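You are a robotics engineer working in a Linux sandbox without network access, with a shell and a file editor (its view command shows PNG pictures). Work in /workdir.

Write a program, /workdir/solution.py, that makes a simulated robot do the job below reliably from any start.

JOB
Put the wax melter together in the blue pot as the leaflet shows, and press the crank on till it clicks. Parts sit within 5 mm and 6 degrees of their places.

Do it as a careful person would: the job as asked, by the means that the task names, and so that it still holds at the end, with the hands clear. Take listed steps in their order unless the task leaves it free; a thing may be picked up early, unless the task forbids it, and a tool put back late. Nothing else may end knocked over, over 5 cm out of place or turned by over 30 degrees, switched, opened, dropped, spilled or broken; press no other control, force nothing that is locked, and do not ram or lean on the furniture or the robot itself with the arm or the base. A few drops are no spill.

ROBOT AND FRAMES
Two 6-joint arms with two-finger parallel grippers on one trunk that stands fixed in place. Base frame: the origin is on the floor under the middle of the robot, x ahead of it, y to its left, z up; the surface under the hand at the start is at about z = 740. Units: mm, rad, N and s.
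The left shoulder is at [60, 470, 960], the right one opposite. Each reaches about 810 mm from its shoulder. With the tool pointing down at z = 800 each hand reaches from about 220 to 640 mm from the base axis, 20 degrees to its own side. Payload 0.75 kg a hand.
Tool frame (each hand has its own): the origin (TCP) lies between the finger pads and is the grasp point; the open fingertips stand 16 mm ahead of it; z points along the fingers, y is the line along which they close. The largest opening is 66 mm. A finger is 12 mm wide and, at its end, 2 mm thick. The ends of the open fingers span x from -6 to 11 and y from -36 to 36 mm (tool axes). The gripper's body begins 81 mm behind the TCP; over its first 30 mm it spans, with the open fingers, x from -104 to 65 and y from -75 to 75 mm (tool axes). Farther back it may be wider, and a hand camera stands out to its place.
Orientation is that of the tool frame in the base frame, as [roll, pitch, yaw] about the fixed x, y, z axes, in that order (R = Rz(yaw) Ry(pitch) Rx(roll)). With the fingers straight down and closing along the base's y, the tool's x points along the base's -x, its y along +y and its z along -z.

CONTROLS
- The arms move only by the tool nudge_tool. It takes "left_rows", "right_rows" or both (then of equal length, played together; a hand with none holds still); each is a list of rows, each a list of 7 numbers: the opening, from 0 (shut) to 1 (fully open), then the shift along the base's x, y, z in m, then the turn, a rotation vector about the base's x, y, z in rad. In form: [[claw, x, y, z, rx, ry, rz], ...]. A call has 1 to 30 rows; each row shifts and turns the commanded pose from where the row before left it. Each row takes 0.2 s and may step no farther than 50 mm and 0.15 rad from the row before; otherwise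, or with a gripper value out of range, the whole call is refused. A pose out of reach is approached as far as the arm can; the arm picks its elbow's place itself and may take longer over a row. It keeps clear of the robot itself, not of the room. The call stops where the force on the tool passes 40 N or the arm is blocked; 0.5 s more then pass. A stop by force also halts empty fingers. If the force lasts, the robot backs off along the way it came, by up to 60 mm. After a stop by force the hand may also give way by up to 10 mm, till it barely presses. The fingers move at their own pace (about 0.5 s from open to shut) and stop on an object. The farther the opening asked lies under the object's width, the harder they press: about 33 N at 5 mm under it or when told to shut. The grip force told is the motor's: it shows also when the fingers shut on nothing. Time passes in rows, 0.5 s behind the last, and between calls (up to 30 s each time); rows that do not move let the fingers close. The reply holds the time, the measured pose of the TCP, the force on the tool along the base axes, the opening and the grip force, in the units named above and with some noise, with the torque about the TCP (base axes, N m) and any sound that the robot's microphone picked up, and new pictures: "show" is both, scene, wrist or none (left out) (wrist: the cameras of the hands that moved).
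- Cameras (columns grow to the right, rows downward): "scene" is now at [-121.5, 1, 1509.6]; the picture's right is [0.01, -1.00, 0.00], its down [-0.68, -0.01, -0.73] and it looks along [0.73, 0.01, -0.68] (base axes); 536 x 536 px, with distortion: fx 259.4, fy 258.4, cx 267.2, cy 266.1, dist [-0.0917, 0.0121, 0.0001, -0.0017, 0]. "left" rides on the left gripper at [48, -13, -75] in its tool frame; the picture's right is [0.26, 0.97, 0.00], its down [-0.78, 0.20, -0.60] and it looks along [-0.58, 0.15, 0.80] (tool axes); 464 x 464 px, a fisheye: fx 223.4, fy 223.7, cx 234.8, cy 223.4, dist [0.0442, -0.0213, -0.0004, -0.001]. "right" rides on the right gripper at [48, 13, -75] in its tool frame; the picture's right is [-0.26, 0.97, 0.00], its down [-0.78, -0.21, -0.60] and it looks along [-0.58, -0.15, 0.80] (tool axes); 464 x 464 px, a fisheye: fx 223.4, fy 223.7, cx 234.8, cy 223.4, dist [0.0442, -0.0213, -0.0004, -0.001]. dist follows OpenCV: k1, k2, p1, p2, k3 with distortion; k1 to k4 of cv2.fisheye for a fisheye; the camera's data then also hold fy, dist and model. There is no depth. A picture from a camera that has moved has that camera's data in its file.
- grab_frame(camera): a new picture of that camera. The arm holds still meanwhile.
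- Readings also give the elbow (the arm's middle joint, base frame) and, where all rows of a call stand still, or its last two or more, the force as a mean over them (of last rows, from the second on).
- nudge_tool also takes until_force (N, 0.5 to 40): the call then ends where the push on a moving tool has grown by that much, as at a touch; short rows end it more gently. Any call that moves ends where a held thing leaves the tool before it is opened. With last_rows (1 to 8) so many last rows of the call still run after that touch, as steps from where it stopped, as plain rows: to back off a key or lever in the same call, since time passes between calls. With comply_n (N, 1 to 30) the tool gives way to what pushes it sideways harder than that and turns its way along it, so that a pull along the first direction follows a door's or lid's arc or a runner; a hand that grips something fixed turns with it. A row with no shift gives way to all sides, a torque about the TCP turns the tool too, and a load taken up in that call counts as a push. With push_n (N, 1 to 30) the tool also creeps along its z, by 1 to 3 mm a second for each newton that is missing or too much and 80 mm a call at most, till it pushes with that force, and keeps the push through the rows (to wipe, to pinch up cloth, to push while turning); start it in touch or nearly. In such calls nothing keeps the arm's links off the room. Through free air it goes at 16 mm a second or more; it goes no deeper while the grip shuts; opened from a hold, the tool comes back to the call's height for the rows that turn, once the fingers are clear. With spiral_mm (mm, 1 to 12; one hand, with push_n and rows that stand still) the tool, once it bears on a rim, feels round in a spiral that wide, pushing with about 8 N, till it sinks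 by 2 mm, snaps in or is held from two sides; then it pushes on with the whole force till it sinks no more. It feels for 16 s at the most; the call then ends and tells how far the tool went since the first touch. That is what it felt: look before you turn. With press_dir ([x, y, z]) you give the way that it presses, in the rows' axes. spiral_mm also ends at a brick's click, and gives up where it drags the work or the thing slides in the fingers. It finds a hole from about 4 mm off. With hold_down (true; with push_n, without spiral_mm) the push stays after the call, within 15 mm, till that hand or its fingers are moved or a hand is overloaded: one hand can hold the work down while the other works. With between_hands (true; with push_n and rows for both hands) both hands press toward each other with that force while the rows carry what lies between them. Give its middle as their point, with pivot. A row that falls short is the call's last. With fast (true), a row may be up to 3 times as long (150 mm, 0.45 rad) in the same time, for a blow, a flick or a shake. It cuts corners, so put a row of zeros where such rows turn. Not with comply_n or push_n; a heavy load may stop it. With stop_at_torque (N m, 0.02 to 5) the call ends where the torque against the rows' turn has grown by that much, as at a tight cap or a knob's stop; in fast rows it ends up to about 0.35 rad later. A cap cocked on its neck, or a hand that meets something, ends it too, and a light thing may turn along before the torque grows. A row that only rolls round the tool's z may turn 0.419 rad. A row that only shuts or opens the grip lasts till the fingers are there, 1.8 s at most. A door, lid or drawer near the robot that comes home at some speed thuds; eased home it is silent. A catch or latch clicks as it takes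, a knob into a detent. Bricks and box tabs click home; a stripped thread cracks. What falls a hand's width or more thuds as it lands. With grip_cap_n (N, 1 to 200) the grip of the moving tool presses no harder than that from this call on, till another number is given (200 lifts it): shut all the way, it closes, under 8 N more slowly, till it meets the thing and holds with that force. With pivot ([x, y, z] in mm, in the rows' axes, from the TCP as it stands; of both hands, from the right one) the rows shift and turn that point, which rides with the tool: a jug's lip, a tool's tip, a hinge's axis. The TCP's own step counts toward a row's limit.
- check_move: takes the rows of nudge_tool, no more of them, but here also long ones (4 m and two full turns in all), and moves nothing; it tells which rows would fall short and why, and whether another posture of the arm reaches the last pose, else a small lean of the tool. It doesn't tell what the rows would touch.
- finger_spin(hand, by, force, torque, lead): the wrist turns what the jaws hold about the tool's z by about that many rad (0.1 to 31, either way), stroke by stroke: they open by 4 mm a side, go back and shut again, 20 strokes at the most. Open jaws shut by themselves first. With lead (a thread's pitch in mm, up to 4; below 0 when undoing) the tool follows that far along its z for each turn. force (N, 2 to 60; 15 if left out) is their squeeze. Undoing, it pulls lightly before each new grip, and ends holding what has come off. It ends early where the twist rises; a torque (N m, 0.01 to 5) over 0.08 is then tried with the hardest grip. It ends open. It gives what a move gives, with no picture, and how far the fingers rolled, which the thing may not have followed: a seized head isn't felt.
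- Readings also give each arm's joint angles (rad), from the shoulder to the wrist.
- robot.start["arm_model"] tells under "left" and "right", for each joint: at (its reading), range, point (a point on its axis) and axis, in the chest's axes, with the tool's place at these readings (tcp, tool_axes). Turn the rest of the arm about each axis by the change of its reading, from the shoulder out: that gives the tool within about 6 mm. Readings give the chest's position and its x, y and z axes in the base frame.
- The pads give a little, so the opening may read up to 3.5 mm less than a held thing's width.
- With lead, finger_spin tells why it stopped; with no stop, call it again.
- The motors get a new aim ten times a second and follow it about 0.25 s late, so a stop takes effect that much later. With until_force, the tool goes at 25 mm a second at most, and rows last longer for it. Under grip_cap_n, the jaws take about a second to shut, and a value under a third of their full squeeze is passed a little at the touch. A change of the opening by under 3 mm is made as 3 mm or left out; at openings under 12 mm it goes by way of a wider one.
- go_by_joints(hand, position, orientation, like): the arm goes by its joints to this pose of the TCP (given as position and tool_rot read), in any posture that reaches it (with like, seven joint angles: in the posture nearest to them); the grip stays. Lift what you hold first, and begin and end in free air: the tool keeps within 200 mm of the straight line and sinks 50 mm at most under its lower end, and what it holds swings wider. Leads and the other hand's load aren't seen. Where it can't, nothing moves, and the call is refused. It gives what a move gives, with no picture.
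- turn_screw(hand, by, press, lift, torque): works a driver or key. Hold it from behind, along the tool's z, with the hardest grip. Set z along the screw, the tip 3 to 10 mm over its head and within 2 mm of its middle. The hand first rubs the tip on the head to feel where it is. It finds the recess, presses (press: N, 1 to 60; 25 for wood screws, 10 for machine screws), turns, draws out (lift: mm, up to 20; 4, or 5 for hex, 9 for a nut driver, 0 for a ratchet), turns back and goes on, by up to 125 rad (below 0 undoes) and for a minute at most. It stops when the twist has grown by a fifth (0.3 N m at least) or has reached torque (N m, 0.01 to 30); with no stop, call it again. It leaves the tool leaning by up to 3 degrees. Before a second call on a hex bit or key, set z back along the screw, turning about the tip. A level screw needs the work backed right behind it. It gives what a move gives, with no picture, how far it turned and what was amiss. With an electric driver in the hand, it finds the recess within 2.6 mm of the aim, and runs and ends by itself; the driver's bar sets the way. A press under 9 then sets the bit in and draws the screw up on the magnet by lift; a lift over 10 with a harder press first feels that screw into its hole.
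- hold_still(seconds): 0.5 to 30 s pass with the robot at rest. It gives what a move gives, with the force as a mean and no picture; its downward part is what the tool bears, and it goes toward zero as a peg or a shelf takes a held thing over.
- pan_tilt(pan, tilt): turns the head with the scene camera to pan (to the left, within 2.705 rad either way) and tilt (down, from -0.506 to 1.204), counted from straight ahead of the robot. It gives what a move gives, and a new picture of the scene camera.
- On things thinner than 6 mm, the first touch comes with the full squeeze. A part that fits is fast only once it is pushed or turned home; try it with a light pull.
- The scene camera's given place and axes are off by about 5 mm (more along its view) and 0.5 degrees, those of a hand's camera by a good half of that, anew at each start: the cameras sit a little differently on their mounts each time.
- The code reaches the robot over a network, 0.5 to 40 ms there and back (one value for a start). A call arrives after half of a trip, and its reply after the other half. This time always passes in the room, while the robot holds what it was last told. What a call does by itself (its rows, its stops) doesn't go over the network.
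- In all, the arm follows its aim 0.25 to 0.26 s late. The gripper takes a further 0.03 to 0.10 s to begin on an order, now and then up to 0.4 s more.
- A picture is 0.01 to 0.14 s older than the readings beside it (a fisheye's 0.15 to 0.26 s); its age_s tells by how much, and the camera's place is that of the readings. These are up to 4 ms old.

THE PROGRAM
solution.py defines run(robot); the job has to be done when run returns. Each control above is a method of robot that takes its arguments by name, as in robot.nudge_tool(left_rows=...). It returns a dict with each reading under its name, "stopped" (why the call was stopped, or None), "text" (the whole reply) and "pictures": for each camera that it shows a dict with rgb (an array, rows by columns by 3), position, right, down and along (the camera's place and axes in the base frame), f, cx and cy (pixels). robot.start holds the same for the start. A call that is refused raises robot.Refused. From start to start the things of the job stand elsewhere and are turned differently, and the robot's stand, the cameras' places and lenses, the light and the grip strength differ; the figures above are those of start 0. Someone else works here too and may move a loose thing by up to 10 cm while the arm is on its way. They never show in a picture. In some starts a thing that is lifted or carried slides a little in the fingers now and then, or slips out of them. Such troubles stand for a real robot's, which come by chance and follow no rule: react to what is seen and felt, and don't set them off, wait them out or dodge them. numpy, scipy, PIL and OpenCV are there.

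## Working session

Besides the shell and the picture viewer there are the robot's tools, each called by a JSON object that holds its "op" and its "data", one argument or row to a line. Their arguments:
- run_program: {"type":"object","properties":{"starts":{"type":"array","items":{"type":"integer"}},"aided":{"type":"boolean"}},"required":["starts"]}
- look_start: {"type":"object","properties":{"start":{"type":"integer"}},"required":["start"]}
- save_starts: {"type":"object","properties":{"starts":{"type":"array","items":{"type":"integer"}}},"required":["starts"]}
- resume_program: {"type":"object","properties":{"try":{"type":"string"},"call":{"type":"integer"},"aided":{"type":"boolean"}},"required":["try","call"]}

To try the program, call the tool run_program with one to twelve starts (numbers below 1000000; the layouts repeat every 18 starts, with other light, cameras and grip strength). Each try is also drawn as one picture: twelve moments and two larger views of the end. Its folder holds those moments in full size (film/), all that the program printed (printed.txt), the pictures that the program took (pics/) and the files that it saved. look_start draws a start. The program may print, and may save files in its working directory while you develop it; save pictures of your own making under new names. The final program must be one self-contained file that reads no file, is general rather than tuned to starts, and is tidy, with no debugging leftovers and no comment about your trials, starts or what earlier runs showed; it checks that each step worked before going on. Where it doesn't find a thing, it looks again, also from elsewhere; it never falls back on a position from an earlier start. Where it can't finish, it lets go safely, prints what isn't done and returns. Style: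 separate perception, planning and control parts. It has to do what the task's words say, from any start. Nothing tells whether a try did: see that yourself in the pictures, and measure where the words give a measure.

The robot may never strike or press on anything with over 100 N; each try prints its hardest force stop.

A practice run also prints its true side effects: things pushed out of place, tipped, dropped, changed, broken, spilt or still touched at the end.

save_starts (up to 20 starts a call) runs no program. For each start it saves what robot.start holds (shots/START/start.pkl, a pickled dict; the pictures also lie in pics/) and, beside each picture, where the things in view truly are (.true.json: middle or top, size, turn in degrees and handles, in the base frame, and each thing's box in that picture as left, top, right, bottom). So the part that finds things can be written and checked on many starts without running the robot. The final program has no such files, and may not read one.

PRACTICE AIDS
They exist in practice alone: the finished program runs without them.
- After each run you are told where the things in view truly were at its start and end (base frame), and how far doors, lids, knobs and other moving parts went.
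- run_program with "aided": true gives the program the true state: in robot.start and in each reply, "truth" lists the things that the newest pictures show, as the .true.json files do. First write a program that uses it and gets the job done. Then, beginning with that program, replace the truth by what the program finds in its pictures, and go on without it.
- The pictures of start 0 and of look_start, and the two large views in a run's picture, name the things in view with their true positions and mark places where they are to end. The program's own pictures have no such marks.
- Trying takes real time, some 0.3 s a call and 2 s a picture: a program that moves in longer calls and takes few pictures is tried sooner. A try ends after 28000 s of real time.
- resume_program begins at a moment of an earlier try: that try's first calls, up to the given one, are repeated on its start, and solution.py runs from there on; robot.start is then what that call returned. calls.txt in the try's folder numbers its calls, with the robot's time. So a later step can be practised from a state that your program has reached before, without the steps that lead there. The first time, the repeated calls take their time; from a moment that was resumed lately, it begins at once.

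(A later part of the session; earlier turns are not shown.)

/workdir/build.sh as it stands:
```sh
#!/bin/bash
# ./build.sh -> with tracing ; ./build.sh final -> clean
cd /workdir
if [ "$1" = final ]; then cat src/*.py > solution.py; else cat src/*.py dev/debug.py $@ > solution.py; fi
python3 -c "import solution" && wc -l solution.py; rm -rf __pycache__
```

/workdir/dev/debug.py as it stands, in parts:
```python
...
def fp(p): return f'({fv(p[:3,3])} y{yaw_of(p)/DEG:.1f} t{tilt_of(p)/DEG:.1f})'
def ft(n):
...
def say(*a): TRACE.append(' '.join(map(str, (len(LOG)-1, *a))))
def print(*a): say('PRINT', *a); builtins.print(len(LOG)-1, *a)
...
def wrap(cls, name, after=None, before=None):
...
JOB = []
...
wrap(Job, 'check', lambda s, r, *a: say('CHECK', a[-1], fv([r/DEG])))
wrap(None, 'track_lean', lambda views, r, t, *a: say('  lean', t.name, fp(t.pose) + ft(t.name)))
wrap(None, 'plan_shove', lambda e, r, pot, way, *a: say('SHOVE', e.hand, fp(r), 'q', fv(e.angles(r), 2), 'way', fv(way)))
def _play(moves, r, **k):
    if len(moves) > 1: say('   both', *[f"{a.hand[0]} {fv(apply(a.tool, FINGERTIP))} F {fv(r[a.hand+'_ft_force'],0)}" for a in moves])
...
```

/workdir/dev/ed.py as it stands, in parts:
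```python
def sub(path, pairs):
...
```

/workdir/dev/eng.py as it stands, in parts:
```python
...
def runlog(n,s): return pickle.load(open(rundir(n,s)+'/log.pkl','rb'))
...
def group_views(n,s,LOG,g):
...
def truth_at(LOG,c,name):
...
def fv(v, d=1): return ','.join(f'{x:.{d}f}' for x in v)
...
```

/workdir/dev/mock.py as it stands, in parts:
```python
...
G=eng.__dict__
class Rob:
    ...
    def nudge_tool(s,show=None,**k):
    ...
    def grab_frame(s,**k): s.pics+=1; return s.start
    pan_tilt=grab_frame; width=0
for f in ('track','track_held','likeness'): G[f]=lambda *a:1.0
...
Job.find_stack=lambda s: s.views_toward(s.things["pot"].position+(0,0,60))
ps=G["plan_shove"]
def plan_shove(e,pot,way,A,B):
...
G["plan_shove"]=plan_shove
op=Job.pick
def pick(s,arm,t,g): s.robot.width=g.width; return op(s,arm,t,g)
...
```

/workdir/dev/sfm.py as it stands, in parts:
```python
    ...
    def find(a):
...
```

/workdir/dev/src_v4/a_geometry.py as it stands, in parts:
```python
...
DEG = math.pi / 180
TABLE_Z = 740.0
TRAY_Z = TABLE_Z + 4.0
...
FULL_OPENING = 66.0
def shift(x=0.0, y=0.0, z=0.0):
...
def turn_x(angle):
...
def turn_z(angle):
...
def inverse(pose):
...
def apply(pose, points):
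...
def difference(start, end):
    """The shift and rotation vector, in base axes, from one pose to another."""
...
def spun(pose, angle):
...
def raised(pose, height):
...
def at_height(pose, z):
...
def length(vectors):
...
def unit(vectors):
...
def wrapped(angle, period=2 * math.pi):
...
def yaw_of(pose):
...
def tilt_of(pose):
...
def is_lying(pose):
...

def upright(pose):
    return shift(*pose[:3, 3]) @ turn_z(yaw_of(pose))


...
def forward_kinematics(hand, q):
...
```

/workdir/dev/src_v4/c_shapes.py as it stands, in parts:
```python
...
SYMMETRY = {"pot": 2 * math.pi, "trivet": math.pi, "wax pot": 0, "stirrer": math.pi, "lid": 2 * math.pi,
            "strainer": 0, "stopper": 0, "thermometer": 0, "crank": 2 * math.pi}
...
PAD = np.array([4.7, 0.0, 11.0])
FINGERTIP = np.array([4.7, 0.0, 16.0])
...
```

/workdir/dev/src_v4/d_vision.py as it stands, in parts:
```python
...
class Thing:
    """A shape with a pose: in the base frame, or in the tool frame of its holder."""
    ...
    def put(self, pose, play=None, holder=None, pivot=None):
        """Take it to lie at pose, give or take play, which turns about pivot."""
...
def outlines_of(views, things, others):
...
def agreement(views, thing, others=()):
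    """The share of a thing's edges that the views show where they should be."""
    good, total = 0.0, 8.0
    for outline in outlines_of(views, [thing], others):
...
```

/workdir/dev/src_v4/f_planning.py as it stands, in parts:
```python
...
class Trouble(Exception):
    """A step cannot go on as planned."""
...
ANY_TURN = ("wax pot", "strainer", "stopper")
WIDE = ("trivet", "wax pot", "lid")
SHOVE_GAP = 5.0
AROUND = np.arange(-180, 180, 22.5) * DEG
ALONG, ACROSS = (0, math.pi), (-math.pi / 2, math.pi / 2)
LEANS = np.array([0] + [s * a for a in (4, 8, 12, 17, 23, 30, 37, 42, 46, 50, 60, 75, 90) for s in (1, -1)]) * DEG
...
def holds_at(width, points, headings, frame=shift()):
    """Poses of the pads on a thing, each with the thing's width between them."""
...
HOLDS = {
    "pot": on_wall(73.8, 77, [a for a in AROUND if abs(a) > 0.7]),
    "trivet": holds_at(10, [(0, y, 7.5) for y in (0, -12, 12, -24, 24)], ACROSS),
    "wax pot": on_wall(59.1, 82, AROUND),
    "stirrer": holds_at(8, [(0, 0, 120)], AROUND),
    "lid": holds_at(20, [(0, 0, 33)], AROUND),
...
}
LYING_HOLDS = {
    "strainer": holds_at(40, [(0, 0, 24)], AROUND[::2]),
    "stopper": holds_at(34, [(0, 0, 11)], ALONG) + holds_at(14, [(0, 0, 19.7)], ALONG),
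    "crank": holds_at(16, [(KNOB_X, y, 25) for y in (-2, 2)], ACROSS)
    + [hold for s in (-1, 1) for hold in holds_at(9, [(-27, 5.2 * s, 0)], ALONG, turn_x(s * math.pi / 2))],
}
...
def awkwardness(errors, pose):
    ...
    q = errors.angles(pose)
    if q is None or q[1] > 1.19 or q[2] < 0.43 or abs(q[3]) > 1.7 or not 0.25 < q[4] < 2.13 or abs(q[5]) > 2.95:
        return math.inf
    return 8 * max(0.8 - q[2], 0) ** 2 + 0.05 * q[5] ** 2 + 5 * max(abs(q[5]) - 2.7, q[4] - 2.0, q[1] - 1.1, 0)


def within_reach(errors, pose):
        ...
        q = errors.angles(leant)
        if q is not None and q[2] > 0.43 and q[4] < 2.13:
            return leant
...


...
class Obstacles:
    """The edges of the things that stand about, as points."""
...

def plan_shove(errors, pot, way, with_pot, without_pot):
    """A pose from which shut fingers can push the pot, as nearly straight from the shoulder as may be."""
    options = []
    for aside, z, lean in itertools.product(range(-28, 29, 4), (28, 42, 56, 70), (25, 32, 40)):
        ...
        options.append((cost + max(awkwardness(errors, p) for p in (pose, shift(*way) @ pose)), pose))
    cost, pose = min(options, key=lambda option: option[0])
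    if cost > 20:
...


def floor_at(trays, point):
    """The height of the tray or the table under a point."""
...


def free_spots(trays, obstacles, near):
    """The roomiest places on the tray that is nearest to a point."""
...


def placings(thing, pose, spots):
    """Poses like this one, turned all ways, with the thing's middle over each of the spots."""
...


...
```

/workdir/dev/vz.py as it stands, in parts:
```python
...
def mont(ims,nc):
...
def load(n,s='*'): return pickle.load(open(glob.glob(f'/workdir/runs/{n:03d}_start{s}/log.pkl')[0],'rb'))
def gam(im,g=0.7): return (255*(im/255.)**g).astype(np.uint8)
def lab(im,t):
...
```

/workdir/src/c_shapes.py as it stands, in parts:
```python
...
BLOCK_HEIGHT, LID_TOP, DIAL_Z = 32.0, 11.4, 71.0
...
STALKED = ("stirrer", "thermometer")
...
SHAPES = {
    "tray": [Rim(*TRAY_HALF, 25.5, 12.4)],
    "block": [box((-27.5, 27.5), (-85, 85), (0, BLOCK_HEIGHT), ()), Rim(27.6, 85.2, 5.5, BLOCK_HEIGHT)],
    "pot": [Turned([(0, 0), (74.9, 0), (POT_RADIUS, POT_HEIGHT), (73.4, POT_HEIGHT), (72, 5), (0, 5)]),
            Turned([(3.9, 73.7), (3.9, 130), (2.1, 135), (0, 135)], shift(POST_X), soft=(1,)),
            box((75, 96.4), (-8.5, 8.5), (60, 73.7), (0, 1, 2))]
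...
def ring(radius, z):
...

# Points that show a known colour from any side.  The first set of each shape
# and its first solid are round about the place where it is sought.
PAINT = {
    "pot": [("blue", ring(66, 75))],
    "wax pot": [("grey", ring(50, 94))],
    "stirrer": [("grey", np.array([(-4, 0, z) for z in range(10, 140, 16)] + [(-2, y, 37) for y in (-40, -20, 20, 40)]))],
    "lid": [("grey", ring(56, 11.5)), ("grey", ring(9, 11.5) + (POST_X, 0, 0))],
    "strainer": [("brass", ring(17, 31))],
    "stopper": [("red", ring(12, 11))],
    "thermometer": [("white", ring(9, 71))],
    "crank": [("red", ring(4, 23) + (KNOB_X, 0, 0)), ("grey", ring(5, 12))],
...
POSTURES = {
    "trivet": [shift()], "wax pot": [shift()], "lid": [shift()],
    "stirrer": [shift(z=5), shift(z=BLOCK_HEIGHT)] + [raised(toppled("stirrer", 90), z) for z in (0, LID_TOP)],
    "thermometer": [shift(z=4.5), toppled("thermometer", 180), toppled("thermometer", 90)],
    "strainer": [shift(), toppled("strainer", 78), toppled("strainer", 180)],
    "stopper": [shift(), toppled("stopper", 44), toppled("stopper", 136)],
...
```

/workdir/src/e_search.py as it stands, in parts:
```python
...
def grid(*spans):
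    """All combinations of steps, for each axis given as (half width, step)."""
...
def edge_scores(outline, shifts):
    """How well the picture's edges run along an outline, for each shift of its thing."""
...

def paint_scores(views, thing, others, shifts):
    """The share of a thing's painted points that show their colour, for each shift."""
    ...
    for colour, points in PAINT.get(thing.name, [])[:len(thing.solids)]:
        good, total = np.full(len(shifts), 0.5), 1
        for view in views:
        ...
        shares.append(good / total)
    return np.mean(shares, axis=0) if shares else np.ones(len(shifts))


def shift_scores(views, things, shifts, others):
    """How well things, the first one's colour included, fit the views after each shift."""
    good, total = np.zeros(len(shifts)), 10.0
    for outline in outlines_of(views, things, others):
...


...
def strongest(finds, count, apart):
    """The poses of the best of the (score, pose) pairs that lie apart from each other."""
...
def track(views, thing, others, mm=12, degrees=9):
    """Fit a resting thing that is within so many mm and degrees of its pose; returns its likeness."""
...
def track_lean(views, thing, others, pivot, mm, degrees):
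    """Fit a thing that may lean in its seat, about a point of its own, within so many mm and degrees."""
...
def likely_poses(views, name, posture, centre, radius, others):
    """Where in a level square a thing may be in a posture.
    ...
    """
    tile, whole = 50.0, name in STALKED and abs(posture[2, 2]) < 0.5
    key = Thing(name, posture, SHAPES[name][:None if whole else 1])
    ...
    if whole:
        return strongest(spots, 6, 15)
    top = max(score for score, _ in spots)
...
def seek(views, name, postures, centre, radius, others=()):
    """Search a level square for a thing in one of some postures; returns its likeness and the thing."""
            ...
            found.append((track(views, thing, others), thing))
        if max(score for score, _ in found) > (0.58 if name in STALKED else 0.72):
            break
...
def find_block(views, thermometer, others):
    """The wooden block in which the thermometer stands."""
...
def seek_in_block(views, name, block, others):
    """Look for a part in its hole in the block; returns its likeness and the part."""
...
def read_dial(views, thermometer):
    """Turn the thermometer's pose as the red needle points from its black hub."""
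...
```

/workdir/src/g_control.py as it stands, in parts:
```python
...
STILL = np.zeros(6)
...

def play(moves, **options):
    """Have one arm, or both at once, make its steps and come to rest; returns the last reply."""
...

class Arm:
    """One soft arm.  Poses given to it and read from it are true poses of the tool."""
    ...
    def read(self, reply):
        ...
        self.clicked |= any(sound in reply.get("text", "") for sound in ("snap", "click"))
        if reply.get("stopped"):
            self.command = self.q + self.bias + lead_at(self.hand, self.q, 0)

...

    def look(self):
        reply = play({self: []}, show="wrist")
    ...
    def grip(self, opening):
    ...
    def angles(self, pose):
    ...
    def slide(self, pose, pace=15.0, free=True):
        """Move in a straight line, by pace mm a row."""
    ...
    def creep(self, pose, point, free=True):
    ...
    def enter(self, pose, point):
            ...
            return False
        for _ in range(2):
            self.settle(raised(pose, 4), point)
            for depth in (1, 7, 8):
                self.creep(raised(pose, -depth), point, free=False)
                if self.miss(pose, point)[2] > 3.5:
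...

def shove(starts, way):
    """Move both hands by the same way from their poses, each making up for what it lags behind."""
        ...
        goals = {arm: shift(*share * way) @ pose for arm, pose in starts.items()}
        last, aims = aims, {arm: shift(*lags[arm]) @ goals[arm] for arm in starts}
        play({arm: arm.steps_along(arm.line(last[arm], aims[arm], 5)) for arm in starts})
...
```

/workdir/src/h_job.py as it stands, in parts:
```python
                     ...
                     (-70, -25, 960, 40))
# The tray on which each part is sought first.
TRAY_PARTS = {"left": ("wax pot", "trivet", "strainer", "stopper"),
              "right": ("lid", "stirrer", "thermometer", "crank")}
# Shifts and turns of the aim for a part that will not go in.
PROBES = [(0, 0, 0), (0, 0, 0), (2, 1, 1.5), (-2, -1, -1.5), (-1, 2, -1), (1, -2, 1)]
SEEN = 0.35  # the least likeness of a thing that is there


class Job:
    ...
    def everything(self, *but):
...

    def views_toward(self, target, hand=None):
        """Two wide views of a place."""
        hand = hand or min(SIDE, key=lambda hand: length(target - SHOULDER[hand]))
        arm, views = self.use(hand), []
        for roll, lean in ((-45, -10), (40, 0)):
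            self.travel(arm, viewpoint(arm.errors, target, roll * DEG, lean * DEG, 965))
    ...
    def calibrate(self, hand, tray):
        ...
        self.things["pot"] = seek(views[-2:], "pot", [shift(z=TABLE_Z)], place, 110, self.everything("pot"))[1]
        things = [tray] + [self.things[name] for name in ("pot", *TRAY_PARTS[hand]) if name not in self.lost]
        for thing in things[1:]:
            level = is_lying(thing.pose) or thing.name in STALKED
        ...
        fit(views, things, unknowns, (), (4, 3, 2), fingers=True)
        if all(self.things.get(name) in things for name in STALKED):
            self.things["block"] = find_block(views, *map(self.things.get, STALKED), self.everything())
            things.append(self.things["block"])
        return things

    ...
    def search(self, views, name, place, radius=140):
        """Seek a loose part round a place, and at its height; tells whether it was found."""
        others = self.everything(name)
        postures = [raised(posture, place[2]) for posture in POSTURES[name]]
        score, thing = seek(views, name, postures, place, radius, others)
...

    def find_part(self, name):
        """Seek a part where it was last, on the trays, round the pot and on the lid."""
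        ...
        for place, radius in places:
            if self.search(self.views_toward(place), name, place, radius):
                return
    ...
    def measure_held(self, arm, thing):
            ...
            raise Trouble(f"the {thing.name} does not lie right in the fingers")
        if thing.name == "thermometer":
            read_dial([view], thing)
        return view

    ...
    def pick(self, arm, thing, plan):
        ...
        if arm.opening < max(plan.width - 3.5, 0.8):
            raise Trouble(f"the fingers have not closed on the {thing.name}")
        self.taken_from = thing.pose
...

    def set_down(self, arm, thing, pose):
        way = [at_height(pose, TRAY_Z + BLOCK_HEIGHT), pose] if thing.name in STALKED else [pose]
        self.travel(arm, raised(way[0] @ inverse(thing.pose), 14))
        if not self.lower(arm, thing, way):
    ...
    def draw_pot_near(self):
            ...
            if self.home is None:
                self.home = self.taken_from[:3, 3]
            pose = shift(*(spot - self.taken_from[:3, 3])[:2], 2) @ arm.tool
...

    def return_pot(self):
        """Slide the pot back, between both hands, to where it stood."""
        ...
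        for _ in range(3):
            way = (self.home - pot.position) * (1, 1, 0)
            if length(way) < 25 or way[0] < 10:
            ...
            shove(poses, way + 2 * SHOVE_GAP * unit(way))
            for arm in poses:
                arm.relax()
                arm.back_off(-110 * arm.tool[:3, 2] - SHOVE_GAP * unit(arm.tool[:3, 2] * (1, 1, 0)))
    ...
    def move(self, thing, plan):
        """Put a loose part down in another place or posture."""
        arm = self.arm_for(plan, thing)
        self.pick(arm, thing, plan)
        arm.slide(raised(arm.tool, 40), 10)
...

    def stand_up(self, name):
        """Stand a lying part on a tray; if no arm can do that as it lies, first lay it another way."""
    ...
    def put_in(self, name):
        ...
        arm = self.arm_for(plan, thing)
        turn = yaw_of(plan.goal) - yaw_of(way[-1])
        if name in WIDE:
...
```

```bash
cat /tmp/o; cd /workdir/dev; cat > t9.py <<'EOF'
from eng import *
ims=[]
for s in (0,2,4,7):
    LOG,SNAP=runlog(13,s); D=[x for x in SNAP if x[0]=='drop']
    V,T=group_views(13,s,LOG,D[:4])
    for v in V: ims.append(lab(gam(v.lens['rgb'][60:390,60:400,::-1]).copy(),f'{s}:{v.call}'))
cv2.imwrite('/workdir/m1.png',mont(ims,4))
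EOF
python t9.py; nproc; uptime
```

```text
0 tilt 90 132s
   0.70 off 3 tilt 90 0.58,0.54,0.70,0.55 133,106,169,116 p 0.97
   0.70 off 55 tilt 85 0.60,0.64,0.61,0.49 10,4,13,7 p 0.96
   0.68 off 3 tilt 91 0.57,0.50,0.68,0.53 132,105,169,112 p 0.99
2 tilt 0 132s
   0.74 off 4 tilt 0 0.60,0.51,0.69,0.68 168,152,105,144 p 1.00
   0.74 off 4 tilt 0 0.65,0.56,0.70,0.67 168,152,105,144 p 1.00
   0.65 off 4 tilt 0 0.52,0.43,0.61,0.62 170,147,133,136 p 1.00
4 tilt 0 132s
   0.74 off 1 tilt 0 0.55,0.52,0.66,0.55 164,151,127,144 p 1.00
   0.74 off 1 tilt 0 0.55,0.48,0.67,0.55 164,151,127,144 p 1.00
   0.61 off 177 tilt 88 0.75 15 p 0.75
7 tilt 104 134s
   0.71 off 1 tilt 104 0.64,0.59,0.56,0.45 132,111,175,123 p 0.93
   0.71 off 1 tilt 104 0.64,0.59,0.56,0.45 132,110,174,123 p 0.93
   0.71 off 1 tilt 104 0.64,0.58,0.57,0.44 132,110,175,122 p 0.93
12 tilt 0 130s
   0.72 off 4 tilt 0 0.34,0.55,0.51,0.51 133,129,107,130 p 1.00
   0.54 off 86 tilt 90 0.27,0.29,0.30,0.43 151,140,158,44 p 0.91
   0.54 off 86 tilt 90 0.28,0.31,0.30,0.41 157,137,157,45 p 0.91
2
 11:30:42 up  3:24,  0 users,  load average: 0.92, 1.11, 1.32
```

View /workdir/m1.png

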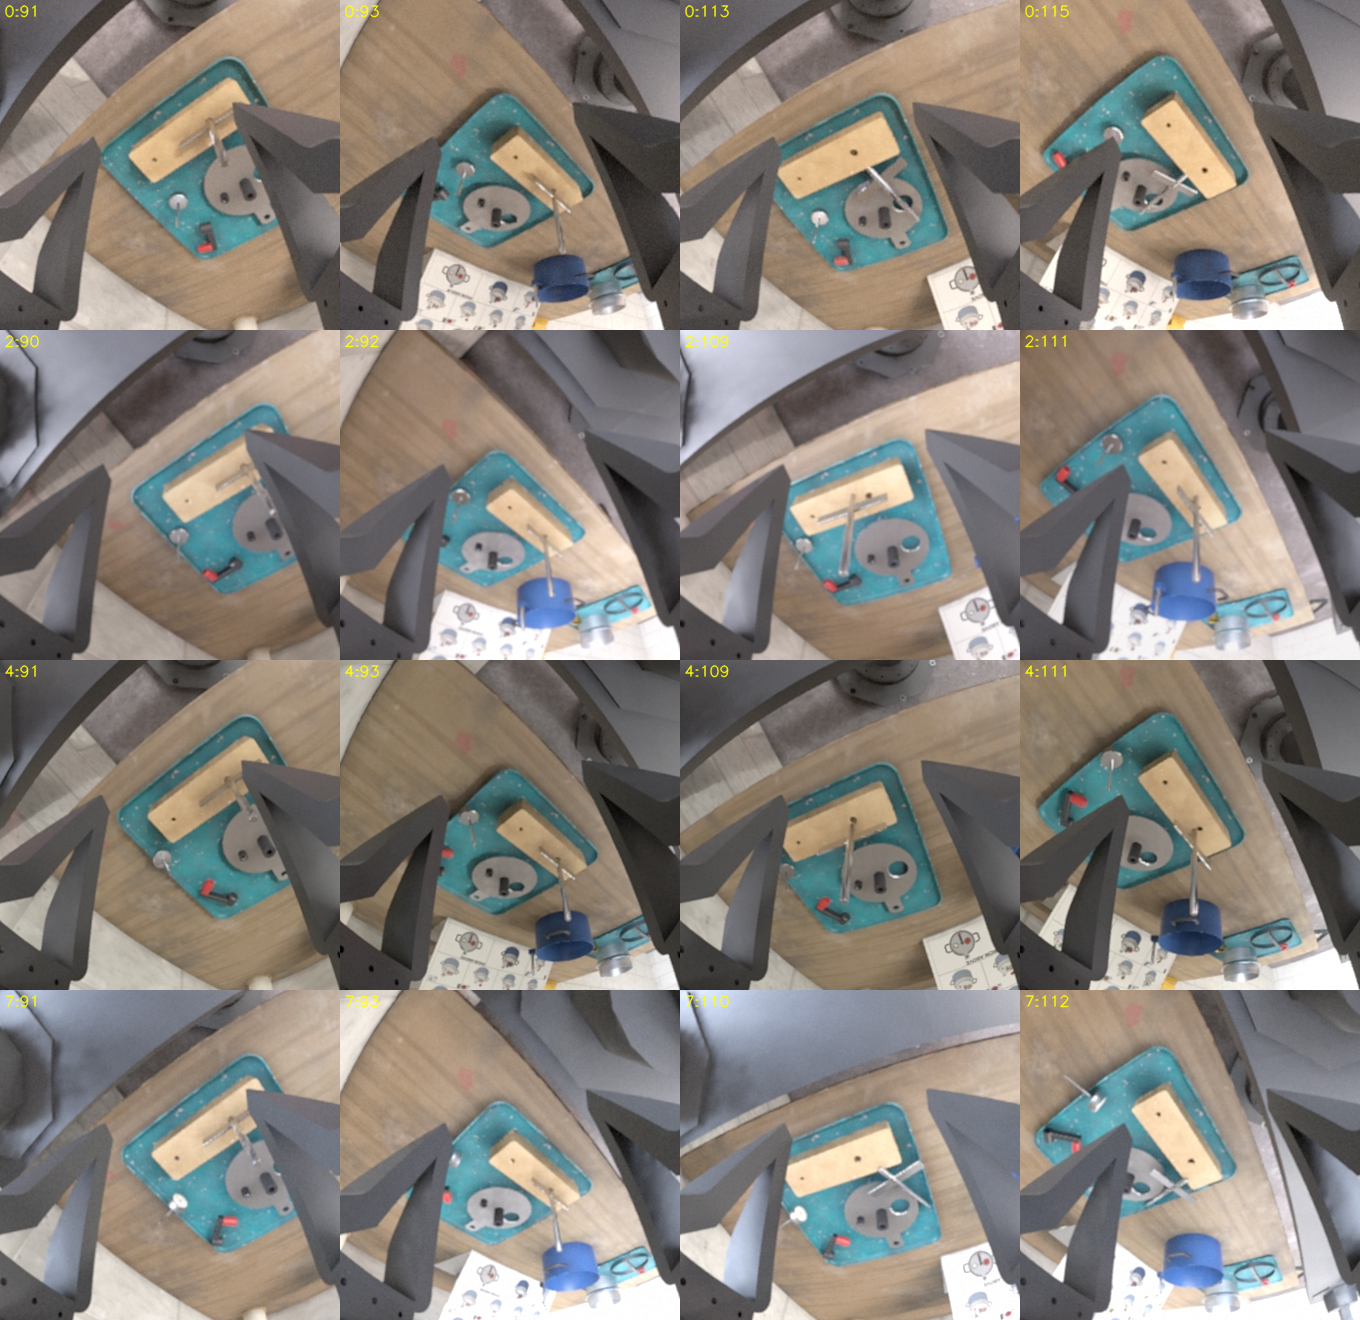

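```bash
cd /workdir/dev && python - <<'EOF'
from ed import sub
sub('src/a_geometry.py',[
('''def upright(pose):''','''def is_level(pose):
    return abs(pose[2, 2]) < 0.5


def upright(pose):''')])
sub('src/c_shapes.py',[
('''    "thermometer": [("white", ring(9, 71))],''','''    "thermometer": [("white", ring(9, DIAL_Z)), ("grey", ring(10, 59))],'''),
('''# Points that show a known colour from any side.  The first set of each shape
# and its first solid are round about the place where it is sought.''','''# Points that show a known colour.  The first set of each shape and its first
# solid are round about the place where it is sought.'''),
])
sub('src/d_vision.py',[('good, total = 0.0, 8.0','good, total = 0.0, 6.0 * len(views)')])
sub('src/e_search.py',[
(('def paint_scores','        good, total = np.full'),'''def paint_of(thing):
    """A thing's painted points; the upright stirrer has none, as it mirrors what is round it."""
    if thing.name == "stirrer" and not is_level(thing.pose):
        return []
    return PAINT.get(thing.name, [])[:None if thing.solids == SHAPES[thing.name] else 1]


def paint_scores(views, thing, others, shifts):
    """The share of a thing's painted points that show their colour, for each shift."""
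    shares, weights = [], []
    for colour, points in paint_of(thing):
'''),
('''    return np.mean(shares, axis=0) if shares''','''        weights.append(min(total, 8))
    return np.average(shares, 0, weights) if shares'''),
('np.zeros(len(shifts)), 10.0','np.zeros(len(shifts)), 8.0 * len(views)'),
('name in STALKED and abs(posture[2, 2]) < 0.5','name in STALKED and is_level(posture)'),
('(0.58 if name in STALKED else 0.72)','(0.53 if name == "thermometer" else 0.7)'),
('strongest(spots, 6, 15)','strongest(spots, 4, 15)'),
])
EOF
cat > t14.py <<'EOF'
# dropped stalked parts: all candidates with features
from eng import *
name=sys.argv[1]; OUT=[]
for s in map(int,sys.argv[2:]):
    LOG,SNAP=runlog(13,s); D=[x for x in SNAP if x[0]=='drop']
    for g in ((D[2:4] if name=='stirrer' else D[:2])+D[4:6],):
        V,T=group_views(13,s,LOG,g); old=next(t for t in T if t.name==name); T=[t for t in T if t.name not in STALKED]; t0=time.time()
        tr=truth_at(LOG,g[-1][1],name); R=[]
        for p in POSTURES[name]:
            for pose in likely_poses(V,name,raised(p,TRAY_Z),old.position,140,T):
                t=Thing(name,pose)
                if is_lying(pose): track_lean(V,t,T,t.middle,9,20)
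                sc=track(V,t,T); O=outlines_of(V,[t],T)
                R.append((sc,length(apply(t.pose,t.middle)-tr['centre']),tilt_of(t.pose)/DEG,[edge_scores(o,np.zeros((1,3)))[0] for o in O],[o.weight.sum() for o in O],paint_scores(V,t,T,np.zeros((1,3)))[0]))
        R.sort(key=lambda r:-r[0]); b=min(R,key=lambda r:r[1]+abs(r[2]-tr['tilt'])); print(s,'tilt',tr['tilt'],'%.0fs'%(time.time()-t0))
        for r in R[:3]+[b]*(b not in R[:3]): print('   %.2f off %.0f tilt %.0f'%r[:3],fv(r[3],2),fv(r[4],0),'p %.2f'%r[5],flush=True)
EOF
python t14.py thermometer 0 2 > /tmp/o & python t14.py thermometer 4 7 12; wait; cat /tmp/o
```

```text
4 tilt 158 44s
   0.50 off 49 tilt 78 0.53,0.12,0.53,0.35 59,50,32,76 p 0.70
   0.36 off 40 tilt 81 -0.09,0.30,0.00,0.37 68,62,43,75 p 0.74
   0.35 off 145 tilt 171 0.14,0.43,0.33,0.29 29,25,26,25 p 0.50
7 tilt 86 47s
   0.67 off 5 tilt 81 0.34,0.07,0.49,0.58 58,33,36,81 p 0.91
   0.51 off 31 tilt 158 0.36,0.24,0.32,0.06 69,39,43,50 p 0.81
   0.48 off 254 tilt 90 0.43,0.33,0.35 42,80,60 p 0.91
12 tilt 180 44s
   0.69 off 5 tilt 179 0.55,0.41,0.35,0.44 71,70,72,73 p 0.73
   0.52 off 141 tilt 101 0.39,0.41,0.33,0.32 30,31,51,41 p 0.73
   0.38 off 108 tilt 153 0.06,0.42,-0.05,0.32 33,26,36,28 p 0.86
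0 tilt 180 47s
   0.68 off 2 tilt 179 0.47,0.44,0.46,0.48 70,73,70,72 p 0.74
   0.43 off 283 tilt 0 0.06,0.30 74,77 p 0.74
   0.43 off 117 tilt 76 0.20,0.14,0.22,0.19 33,45,40,53 p 0.87
2 tilt 180 45s
   0.61 off 7 tilt 179 0.43,0.40,0.49,0.51 71,72,22,73 p 0.67
   0.40 off 95 tilt 94 0.32,0.29,0.28,0.36 71,75,63,95 p 0.95
   0.35 off 112 tilt 87 0.21,0.25,0.33,0.32 82,77,80,89 p 0.95
```

```bash
cd /workdir/dev && python - <<'EOF'
from ed import sub
sub('src/f_planning.py',[
('''LYING_HOLDS = {
''','''LYING_HOLDS = {
    "stirrer": holds_at(8, [(x, 0, z) for x in (-3, 3) for z in (120, 110)], ALONG),
    "thermometer": HOLDS["thermometer"] + holds_at(30, [(0, 0, -61)], AROUND, turn_x(math.pi)),
'''),
('''    if q is None or q[1] > 1.19 or q[2] < 0.43 or abs(q[3]) > 1.7 or not 0.25 < q[4] < 2.13 or abs(q[5]) > 2.95:
''','''    if q is None or any(q < LEAST_ANGLES) or any(q > GREATEST_ANGLES):
'''),
('''        if q is not None and q[2] > 0.43 and q[4] < 2.13:''','''        if q is not None and q[2] > LEAST_ANGLES[2] and q[4] < GREATEST_ANGLES[4]:'''),
('''SHOVE_GAP = 5.0
''','''SHOVE_GAP = 5.0
LEAST_ANGLES, GREATEST_ANGLES = (-0.45, -0.8, 0.43, -1.7, 0.25, -2.95), (2.0, 1.19, 2.6, 1.7, 2.13, 2.95)
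'''),
('''def plan_shove(errors, pot, way, with_pot, without_pot):
    """A pose from which shut fingers can push the pot, as nearly straight from the shoulder as may be."""
''','''def shoving_poses(errors, pot, way, with_pot, without_pot):
    """Poses from which shut fingers can push the pot; first those that push straight from the shoulder."""
'''),
(('    cost, pose = min(options, key=lambda option','def floor_at'),'''    return [pose for cost, pose in sorted(options, key=lambda option: option[0])[:60] if cost < 20]


'''),
])
sub('src/g_control.py',[
(('def play(moves','class Arm:'),'''def fell_short(reply):
    return "short" in reply.get("text", "")


def play(moves, **options):
    """Have one arm, or both at once, make its steps and come to rest; returns the last reply."""
    count = 1 + max(map(len, moves.values()))
    rows = {arm.hand + "_rows": arm.rows(steps + [STILL] * (count - len(steps))) for arm, steps in moves.items()}
    for first in range(0, count, 30):
        reply = next(iter(moves)).robot.nudge_tool(**{k: v[first:first + 30] for k, v in rows.items()}, **options)
        for arm in moves:
            arm.read(reply)
        if reply["stopped"] or fell_short(reply):
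            raise Trouble(f"a move was cut short ({reply['stopped'] or 'out of reach'})")
    return reply


'''),
('''        if reply.get("stopped"):
''','''        if reply.get("stopped") or fell_short(reply):
'''),
('''    def look(self):''','''    def rows(self, steps):
        return [[self.claw / FULL_OPENING, *map(float, step / (1000, 1000, 1000, 1, 1, 1))] for step in steps]

    def can_pass(self, poses):
        """Whether the robot's own body leaves the hand room at each of the poses."""
        readings = [self.reading] + [forward_kinematics(self.hand, self.angles(pose)) for pose in poses]
        steps = [difference(*pair) for pair in zip(readings, readings[1:])]
        return not fell_short(self.robot.check_move(**{self.hand + "_rows": self.rows(steps)}))

    def look(self):'''),
(('def shove(starts','        last, aims = aims'),'''def shove(starts, centre, way, turn):
    """Move both hands by a way, and round a centre that goes along; each makes up for what it lags behind."""
    count = int(length(way) / 20) + 1
    aims, lags = {arm: arm.tool for arm in starts}, dict.fromkeys(starts, np.zeros(3))
    spokes = {arm: apply(pose, FINGERTIP) - centre for arm, pose in starts.items()}
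    for share in [*np.linspace(0, 1, count + 1), 1]:
        goals = {arm: shift(*share * way + apply(turn_z(share * turn), spokes[arm]) - spokes[arm]) @ pose
                 for arm, pose in starts.items()}
'''),
])
sub('src/h_job.py',[
('''"right": ("lid", "stirrer", "thermometer", "crank")}''','''"right": ("lid", "thermometer", "stirrer", "crank")}'''),
('''# The tray on which''','''# Roll and lean of the wide views of a place.
WIDE_VIEWS = ((-45, -10), (40, 0), (110, -20), (0, -28))
# The tray on which'''),
('''SEEN = 0.35  # the least likeness of a thing that is there
''','''# The least likeness of a thing where it is expected, and of one that is searched for.
SEEN, FOUND = 0.35, 0.48
'''),
('''    def views_toward(self, target, hand=None):
        """Two wide views of a place."""''','''    def views_toward(self, target, hand=None, count=2):
        """Some wide views of a place."""'''),
('in ((-45, -10), (40, 0)):','in WIDE_VIEWS[:count]:'),
('''        if all(self.things.get(name) in things for name in STALKED):
            self.things["block"] = find_block(views, *map(self.things.get, STALKED), self.everything())
            things.append(self.things["block"])
''',''),
('''        things = [tray] + [self.things[name] for name in ("pot", *TRAY_PARTS[hand]) if name not in self.lost]
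''','''        things = [tray] + [thing for name, thing in self.things.items() if name == "pot" or name not in known]
'''),
('''        arm, views = self.use(hand), []
        for roll, lean, z, ahead''','''        arm, views, known = self.use(hand), [], set(self.things)
        for roll, lean, z, ahead'''),
(('        others = self.everything(name)\n        postures','    def find_part'),'''        others, finds = self.everything(name), []
        if name in STALKED and "block" in self.things:
            finds.append(seek_in_block(views, name, self.things["block"], others))
        if not finds or finds[0][0] < FOUND or name in self.lost:
            finds.append(seek(views, name, [raised(posture, place[2]) for posture in POSTURES[name]], place, radius, others))
        score, thing = max(finds, key=lambda find: find[0])
        if place[2] == TRAY_Z > floor_at(self.trays, thing.position) and name not in STALKED:
            thing.put(raised(thing.pose, TABLE_Z - TRAY_Z))
            score = track(views, thing, others)
        if score < FOUND:
            return False
        self.things[name] = thing
        self.lost.discard(name)
        if name == "thermometer" and not is_lying(thing.pose):
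            read_dial(views, thing)
            self.things["block"] = find_block(views, thing, self.everything("block"))
        return True

'''),
('self.search(self.views_toward(place), name','self.search(self.views_toward(place, count=4), name'),
('''        if thing.name == "thermometer":
            read_dial([view], thing)
''','''        if thing.name == "thermometer" and not is_lying(self.taken_from):
            read_dial([view], thing)
'''),
('''        if thing.name == "thermometer":
            read_dial(views, thing)
        if length(diff''','''        if thing.name == "thermometer" and not is_lying(thing.pose):
            read_dial(views, thing)
        if length(diff'''),
('''            raise Trouble(f"the fingers have not closed on the {thing.name}")''','''            self.lose(thing.name, "is not between the fingers")'''),
('self.home = self.taken_from[:3, 3]','self.home = self.taken_from'),
(('            way = (self.home - pot.position)','            for arm in poses:\n'),'''            way, turn = (self.home[:3, 3] - pot.position) * (1, 1, 0), wrapped(yaw_of(self.home) - yaw_of(pot.pose))
            if length(way) < 25 or way[0] < 10:
                return
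            self.withdraw()
            poses = {arm: self.get_behind_pot(arm, way) for arm in self.arms.values()}
            shove(poses, pot.position, way + 2 * SHOVE_GAP * unit(way), np.clip(turn, -0.2, 0.2))
'''),
('''    def return_pot(self):''','''    def get_behind_pot(self, arm, way):
        """Bring the shut fingers to a pose from which they can push the pot that way, and return it."""
        arm.grip(0)
        obstacles = Obstacles(self.everything()), Obstacles(self.everything(*self.built))
        for pose in shoving_poses(arm.errors, self.things["pot"], way, *obstacles):
            start = pose @ shift(z=-110)
            if arm.can_pass([raised(start, 150)] + [shift(-3, 0, -3) @ pose @ shift(z=z) for z in (-110, -50, 0)]):
                self.travel(arm, start)
                arm.slide(pose @ shift(z=-25), 10)
                arm.settle(pose, PAD, 1.5)
                return pose
        raise Trouble(f"the {arm.hand} hand cannot get behind the pot")

    def return_pot(self):'''),
(('    def stand_up(self','        arm = self.arm_for(plan, thing)\n        turn ='),'''    def plan_fitting(self, thing):
        """The plan for putting a part in; a lying one may go in turned any way."""
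        name, way, lying = thing.name, self.way_in(thing.name), is_lying(thing.pose)
        turns = AROUND if lying or name in ANY_TURN else np.arange(0, 6, SYMMETRY[name] or 7)
        return self.plan(thing, [way[-1] @ turn_z(turn) for turn in turns], (LYING_HOLDS if lying else HOLDS)[name],
                         (40, way[0][2, 3] - way[-1][2, 3] + 12))

    def plan_righting(self, thing, spots):
        """The plan for standing a lying part on one of the spots or, if it cannot stand, for putting it in."""
        if thing.name in STALKED:
            return self.plan_fitting(thing)
        return self.plan(thing, placings(thing, raised(POSTURES[thing.name][0], TRAY_Z), spots), LYING_HOLDS[thing.name])

    def stand_up(self, name):
        """Make a lying part ready to be put in; if no arm can right it as it lies, first lay it another way."""
        for _ in range(4):
            thing = self.things[name]
            if not is_lying(thing.pose):
                return
            spots = free_spots(self.trays, Obstacles(self.everything(name)), thing)
            plan = self.plan_righting(thing, spots)
            if plan:
                return name in STALKED or self.move(thing, plan)
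            lying = [raised(posture, TRAY_Z) for posture in POSTURES[name] if is_lying(posture)]
            handy = [pose for posture in lying for pose in placings(thing, posture, spots[:2])
                     if self.plan_righting(Thing(name, pose), spots[:2])]
            self.move(thing, self.plan(thing, handy, LYING_HOLDS[name]))
            self.find_part(name)
        raise Trouble(f"the {name} does not stand")

    def put_in(self, name):
        thing = self.things[name]
        plan = self.plan_fitting(thing)
'''),
('turn = yaw_of(plan.goal) - yaw_of(way[-1])','turn = yaw_of(plan.goal) - yaw_of(self.way_in(name)[-1])'),
('''        for _ in range(2):
            pose = arm.tool @ thing.pose
            arm.creep(spun(pose, -self.twist(name, pose)) @ inverse(thing.pose), PAD, free=False)
''','''        place = apply(arm.tool, PAD)
        for _ in range(2 + int(abs(self.twist(name, self.taken_from)) / 0.3)):
            pose = spun(arm.tool, -np.clip(self.twist(name, arm.tool @ thing.pose), -0.3, 0.3))
            arm.creep(shift(*place - apply(pose, PAD)) @ pose, PAD, free=False)
'''),
('''if thing.name in STALKED else [pose]''','''if in_block else [pose]'''),
('''    def set_down(self, arm, thing, pose):
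''','''    def set_down(self, arm, thing, pose):
        in_block = thing.name in STALKED and not is_lying(pose)
'''),
])
sub('src/f_planning.py',[
(('def free_spots','def placings'),'''def free_spots(trays, obstacles, thing):
    """The roomiest places on the tray that is nearest to a thing."""
    tray = min(trays, key=lambda tray: length(tray.position - thing.position))
    spots = apply(at_height(tray.pose, TRAY_Z), grid((90, 30), (60, 30)))
    return sorted(spots, key=obstacles.room_at, reverse=True)[:6]


''')])
sub('dev/debug.py',[(("wrap(None, 'plan_shove'","def _play"),"""wrap(Job, 'get_behind_pot', lambda s, r, arm, way: say('SHOVE', arm.hand, fp(r), 'q', fv(arm.errors.angles(r), 2), 'way', fv(way)))
wrap(Arm, 'can_pass', lambda s, r, poses: r or say('cannot pass', fp(poses[-1])))
wrap(None, 'seek_in_block', lambda views, r, n, *a: say('  in block', n, f'{r[0]:.2f}', fp(r[1].pose) + ft(n)))
"""),("wrap(None, 'track_lean', lambda views, r, t, *a: say(","wrap(None, 'track_lean', lambda views, r, t, *a: t in JOB[0].things.values() and say(")])
sub('dev/mock.py',[(('ps=G["plan_shove"]','op=Job.pick'),''),('    pan_tilt=grab_frame','    def check_move(s,**k): return dict(text="")\n    pan_tilt=grab_frame')])
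EOF
python - <<'EOF'
import pickle
print(pickle.load(open('/workdir/shots/0/start.pkl','rb')).get('text','')[:1500].count('short'))
EOF
grep -h "PRINT !" ../runs/0{08,09,10,11,12}_*/trace.txt | cut -d'[' -f2 | sed 's/[0-9.]\+/N/g' | cut -c1-150 | sort | uniq -c; python mock.py 0 9 2>&1 | tail -8
```

```text
0
      6 "right hand out of reach, approached as far as the arm can: row N (row N: the arm would meet the robot's body; short by N mm and N rad)"]
      1 'heard: snap', 'stops so far: N, the hardest at N N']
     36 'heard: snap']
      1 'stopped in row N (left hand): the force on the tool passed its limit at N N (the readings are from after the stop); the commanded pose is now the mea
      4 'stopped in row N (left hand): the held thing left the tool; the commanded pose is now the measured one']
      2 'stopped in row N (right hand): the force on the tool passed its limit at N N (the readings are from after the stop); the commanded pose is now the me
      2 'stopped in row N (right hand): the held thing left the tool; the commanded pose is now the measured one']
      1 'stops so far: N, the hardest at N N', 'stopped in row N (right hand): the force on the tool passed its limit at N N (the readings are from after the 
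     76 'stops so far: N, the hardest at N N']
0 348 1829 62 12s pot l 2.7/0 | triv l 1.8/0 | wax  l 2.7/0 | stir r 0.9/0 | lid r 1.4/0 | stra l 3.7/0 | stop l 2.6/0 | stop r 0.4/4 | ther r 1.8/0 | cran r 7.3/46 | cran r 2.8/0
9 339 1703 62 8s pot r 3.9/12 | triv l 2.1/0 | wax  l 2.7/0 | stir r 1.4/4 | lid r 2.3/8 | stra l 5.0/23 | stop l 4.7/12 | stop r 1.4/12 | ther r 1.9/0 | cran r 5.7/42 | cran r 3.5/0
```

```bash
cd /workdir && ./build.sh && wc -l solution.py src/*.py && ls && ls runs 2>/dev/null | tail -3
```

```text
2033 solution.py
  2033 solution.py
   161 src/a_geometry.py
   133 src/b_solids.py
    97 src/c_shapes.py
   314 src/d_vision.py
   292 src/e_search.py
   220 src/f_planning.py
   202 src/g_control.py
   516 src/h_job.py
    10 src/z_run.py
  3978 total
build.sh
dev
m0.png
m1.png
m10.png
m2.png
m3.png
pics
runs
shots
solution.py
src
start0
013_start4
013_start7
013_start9
```

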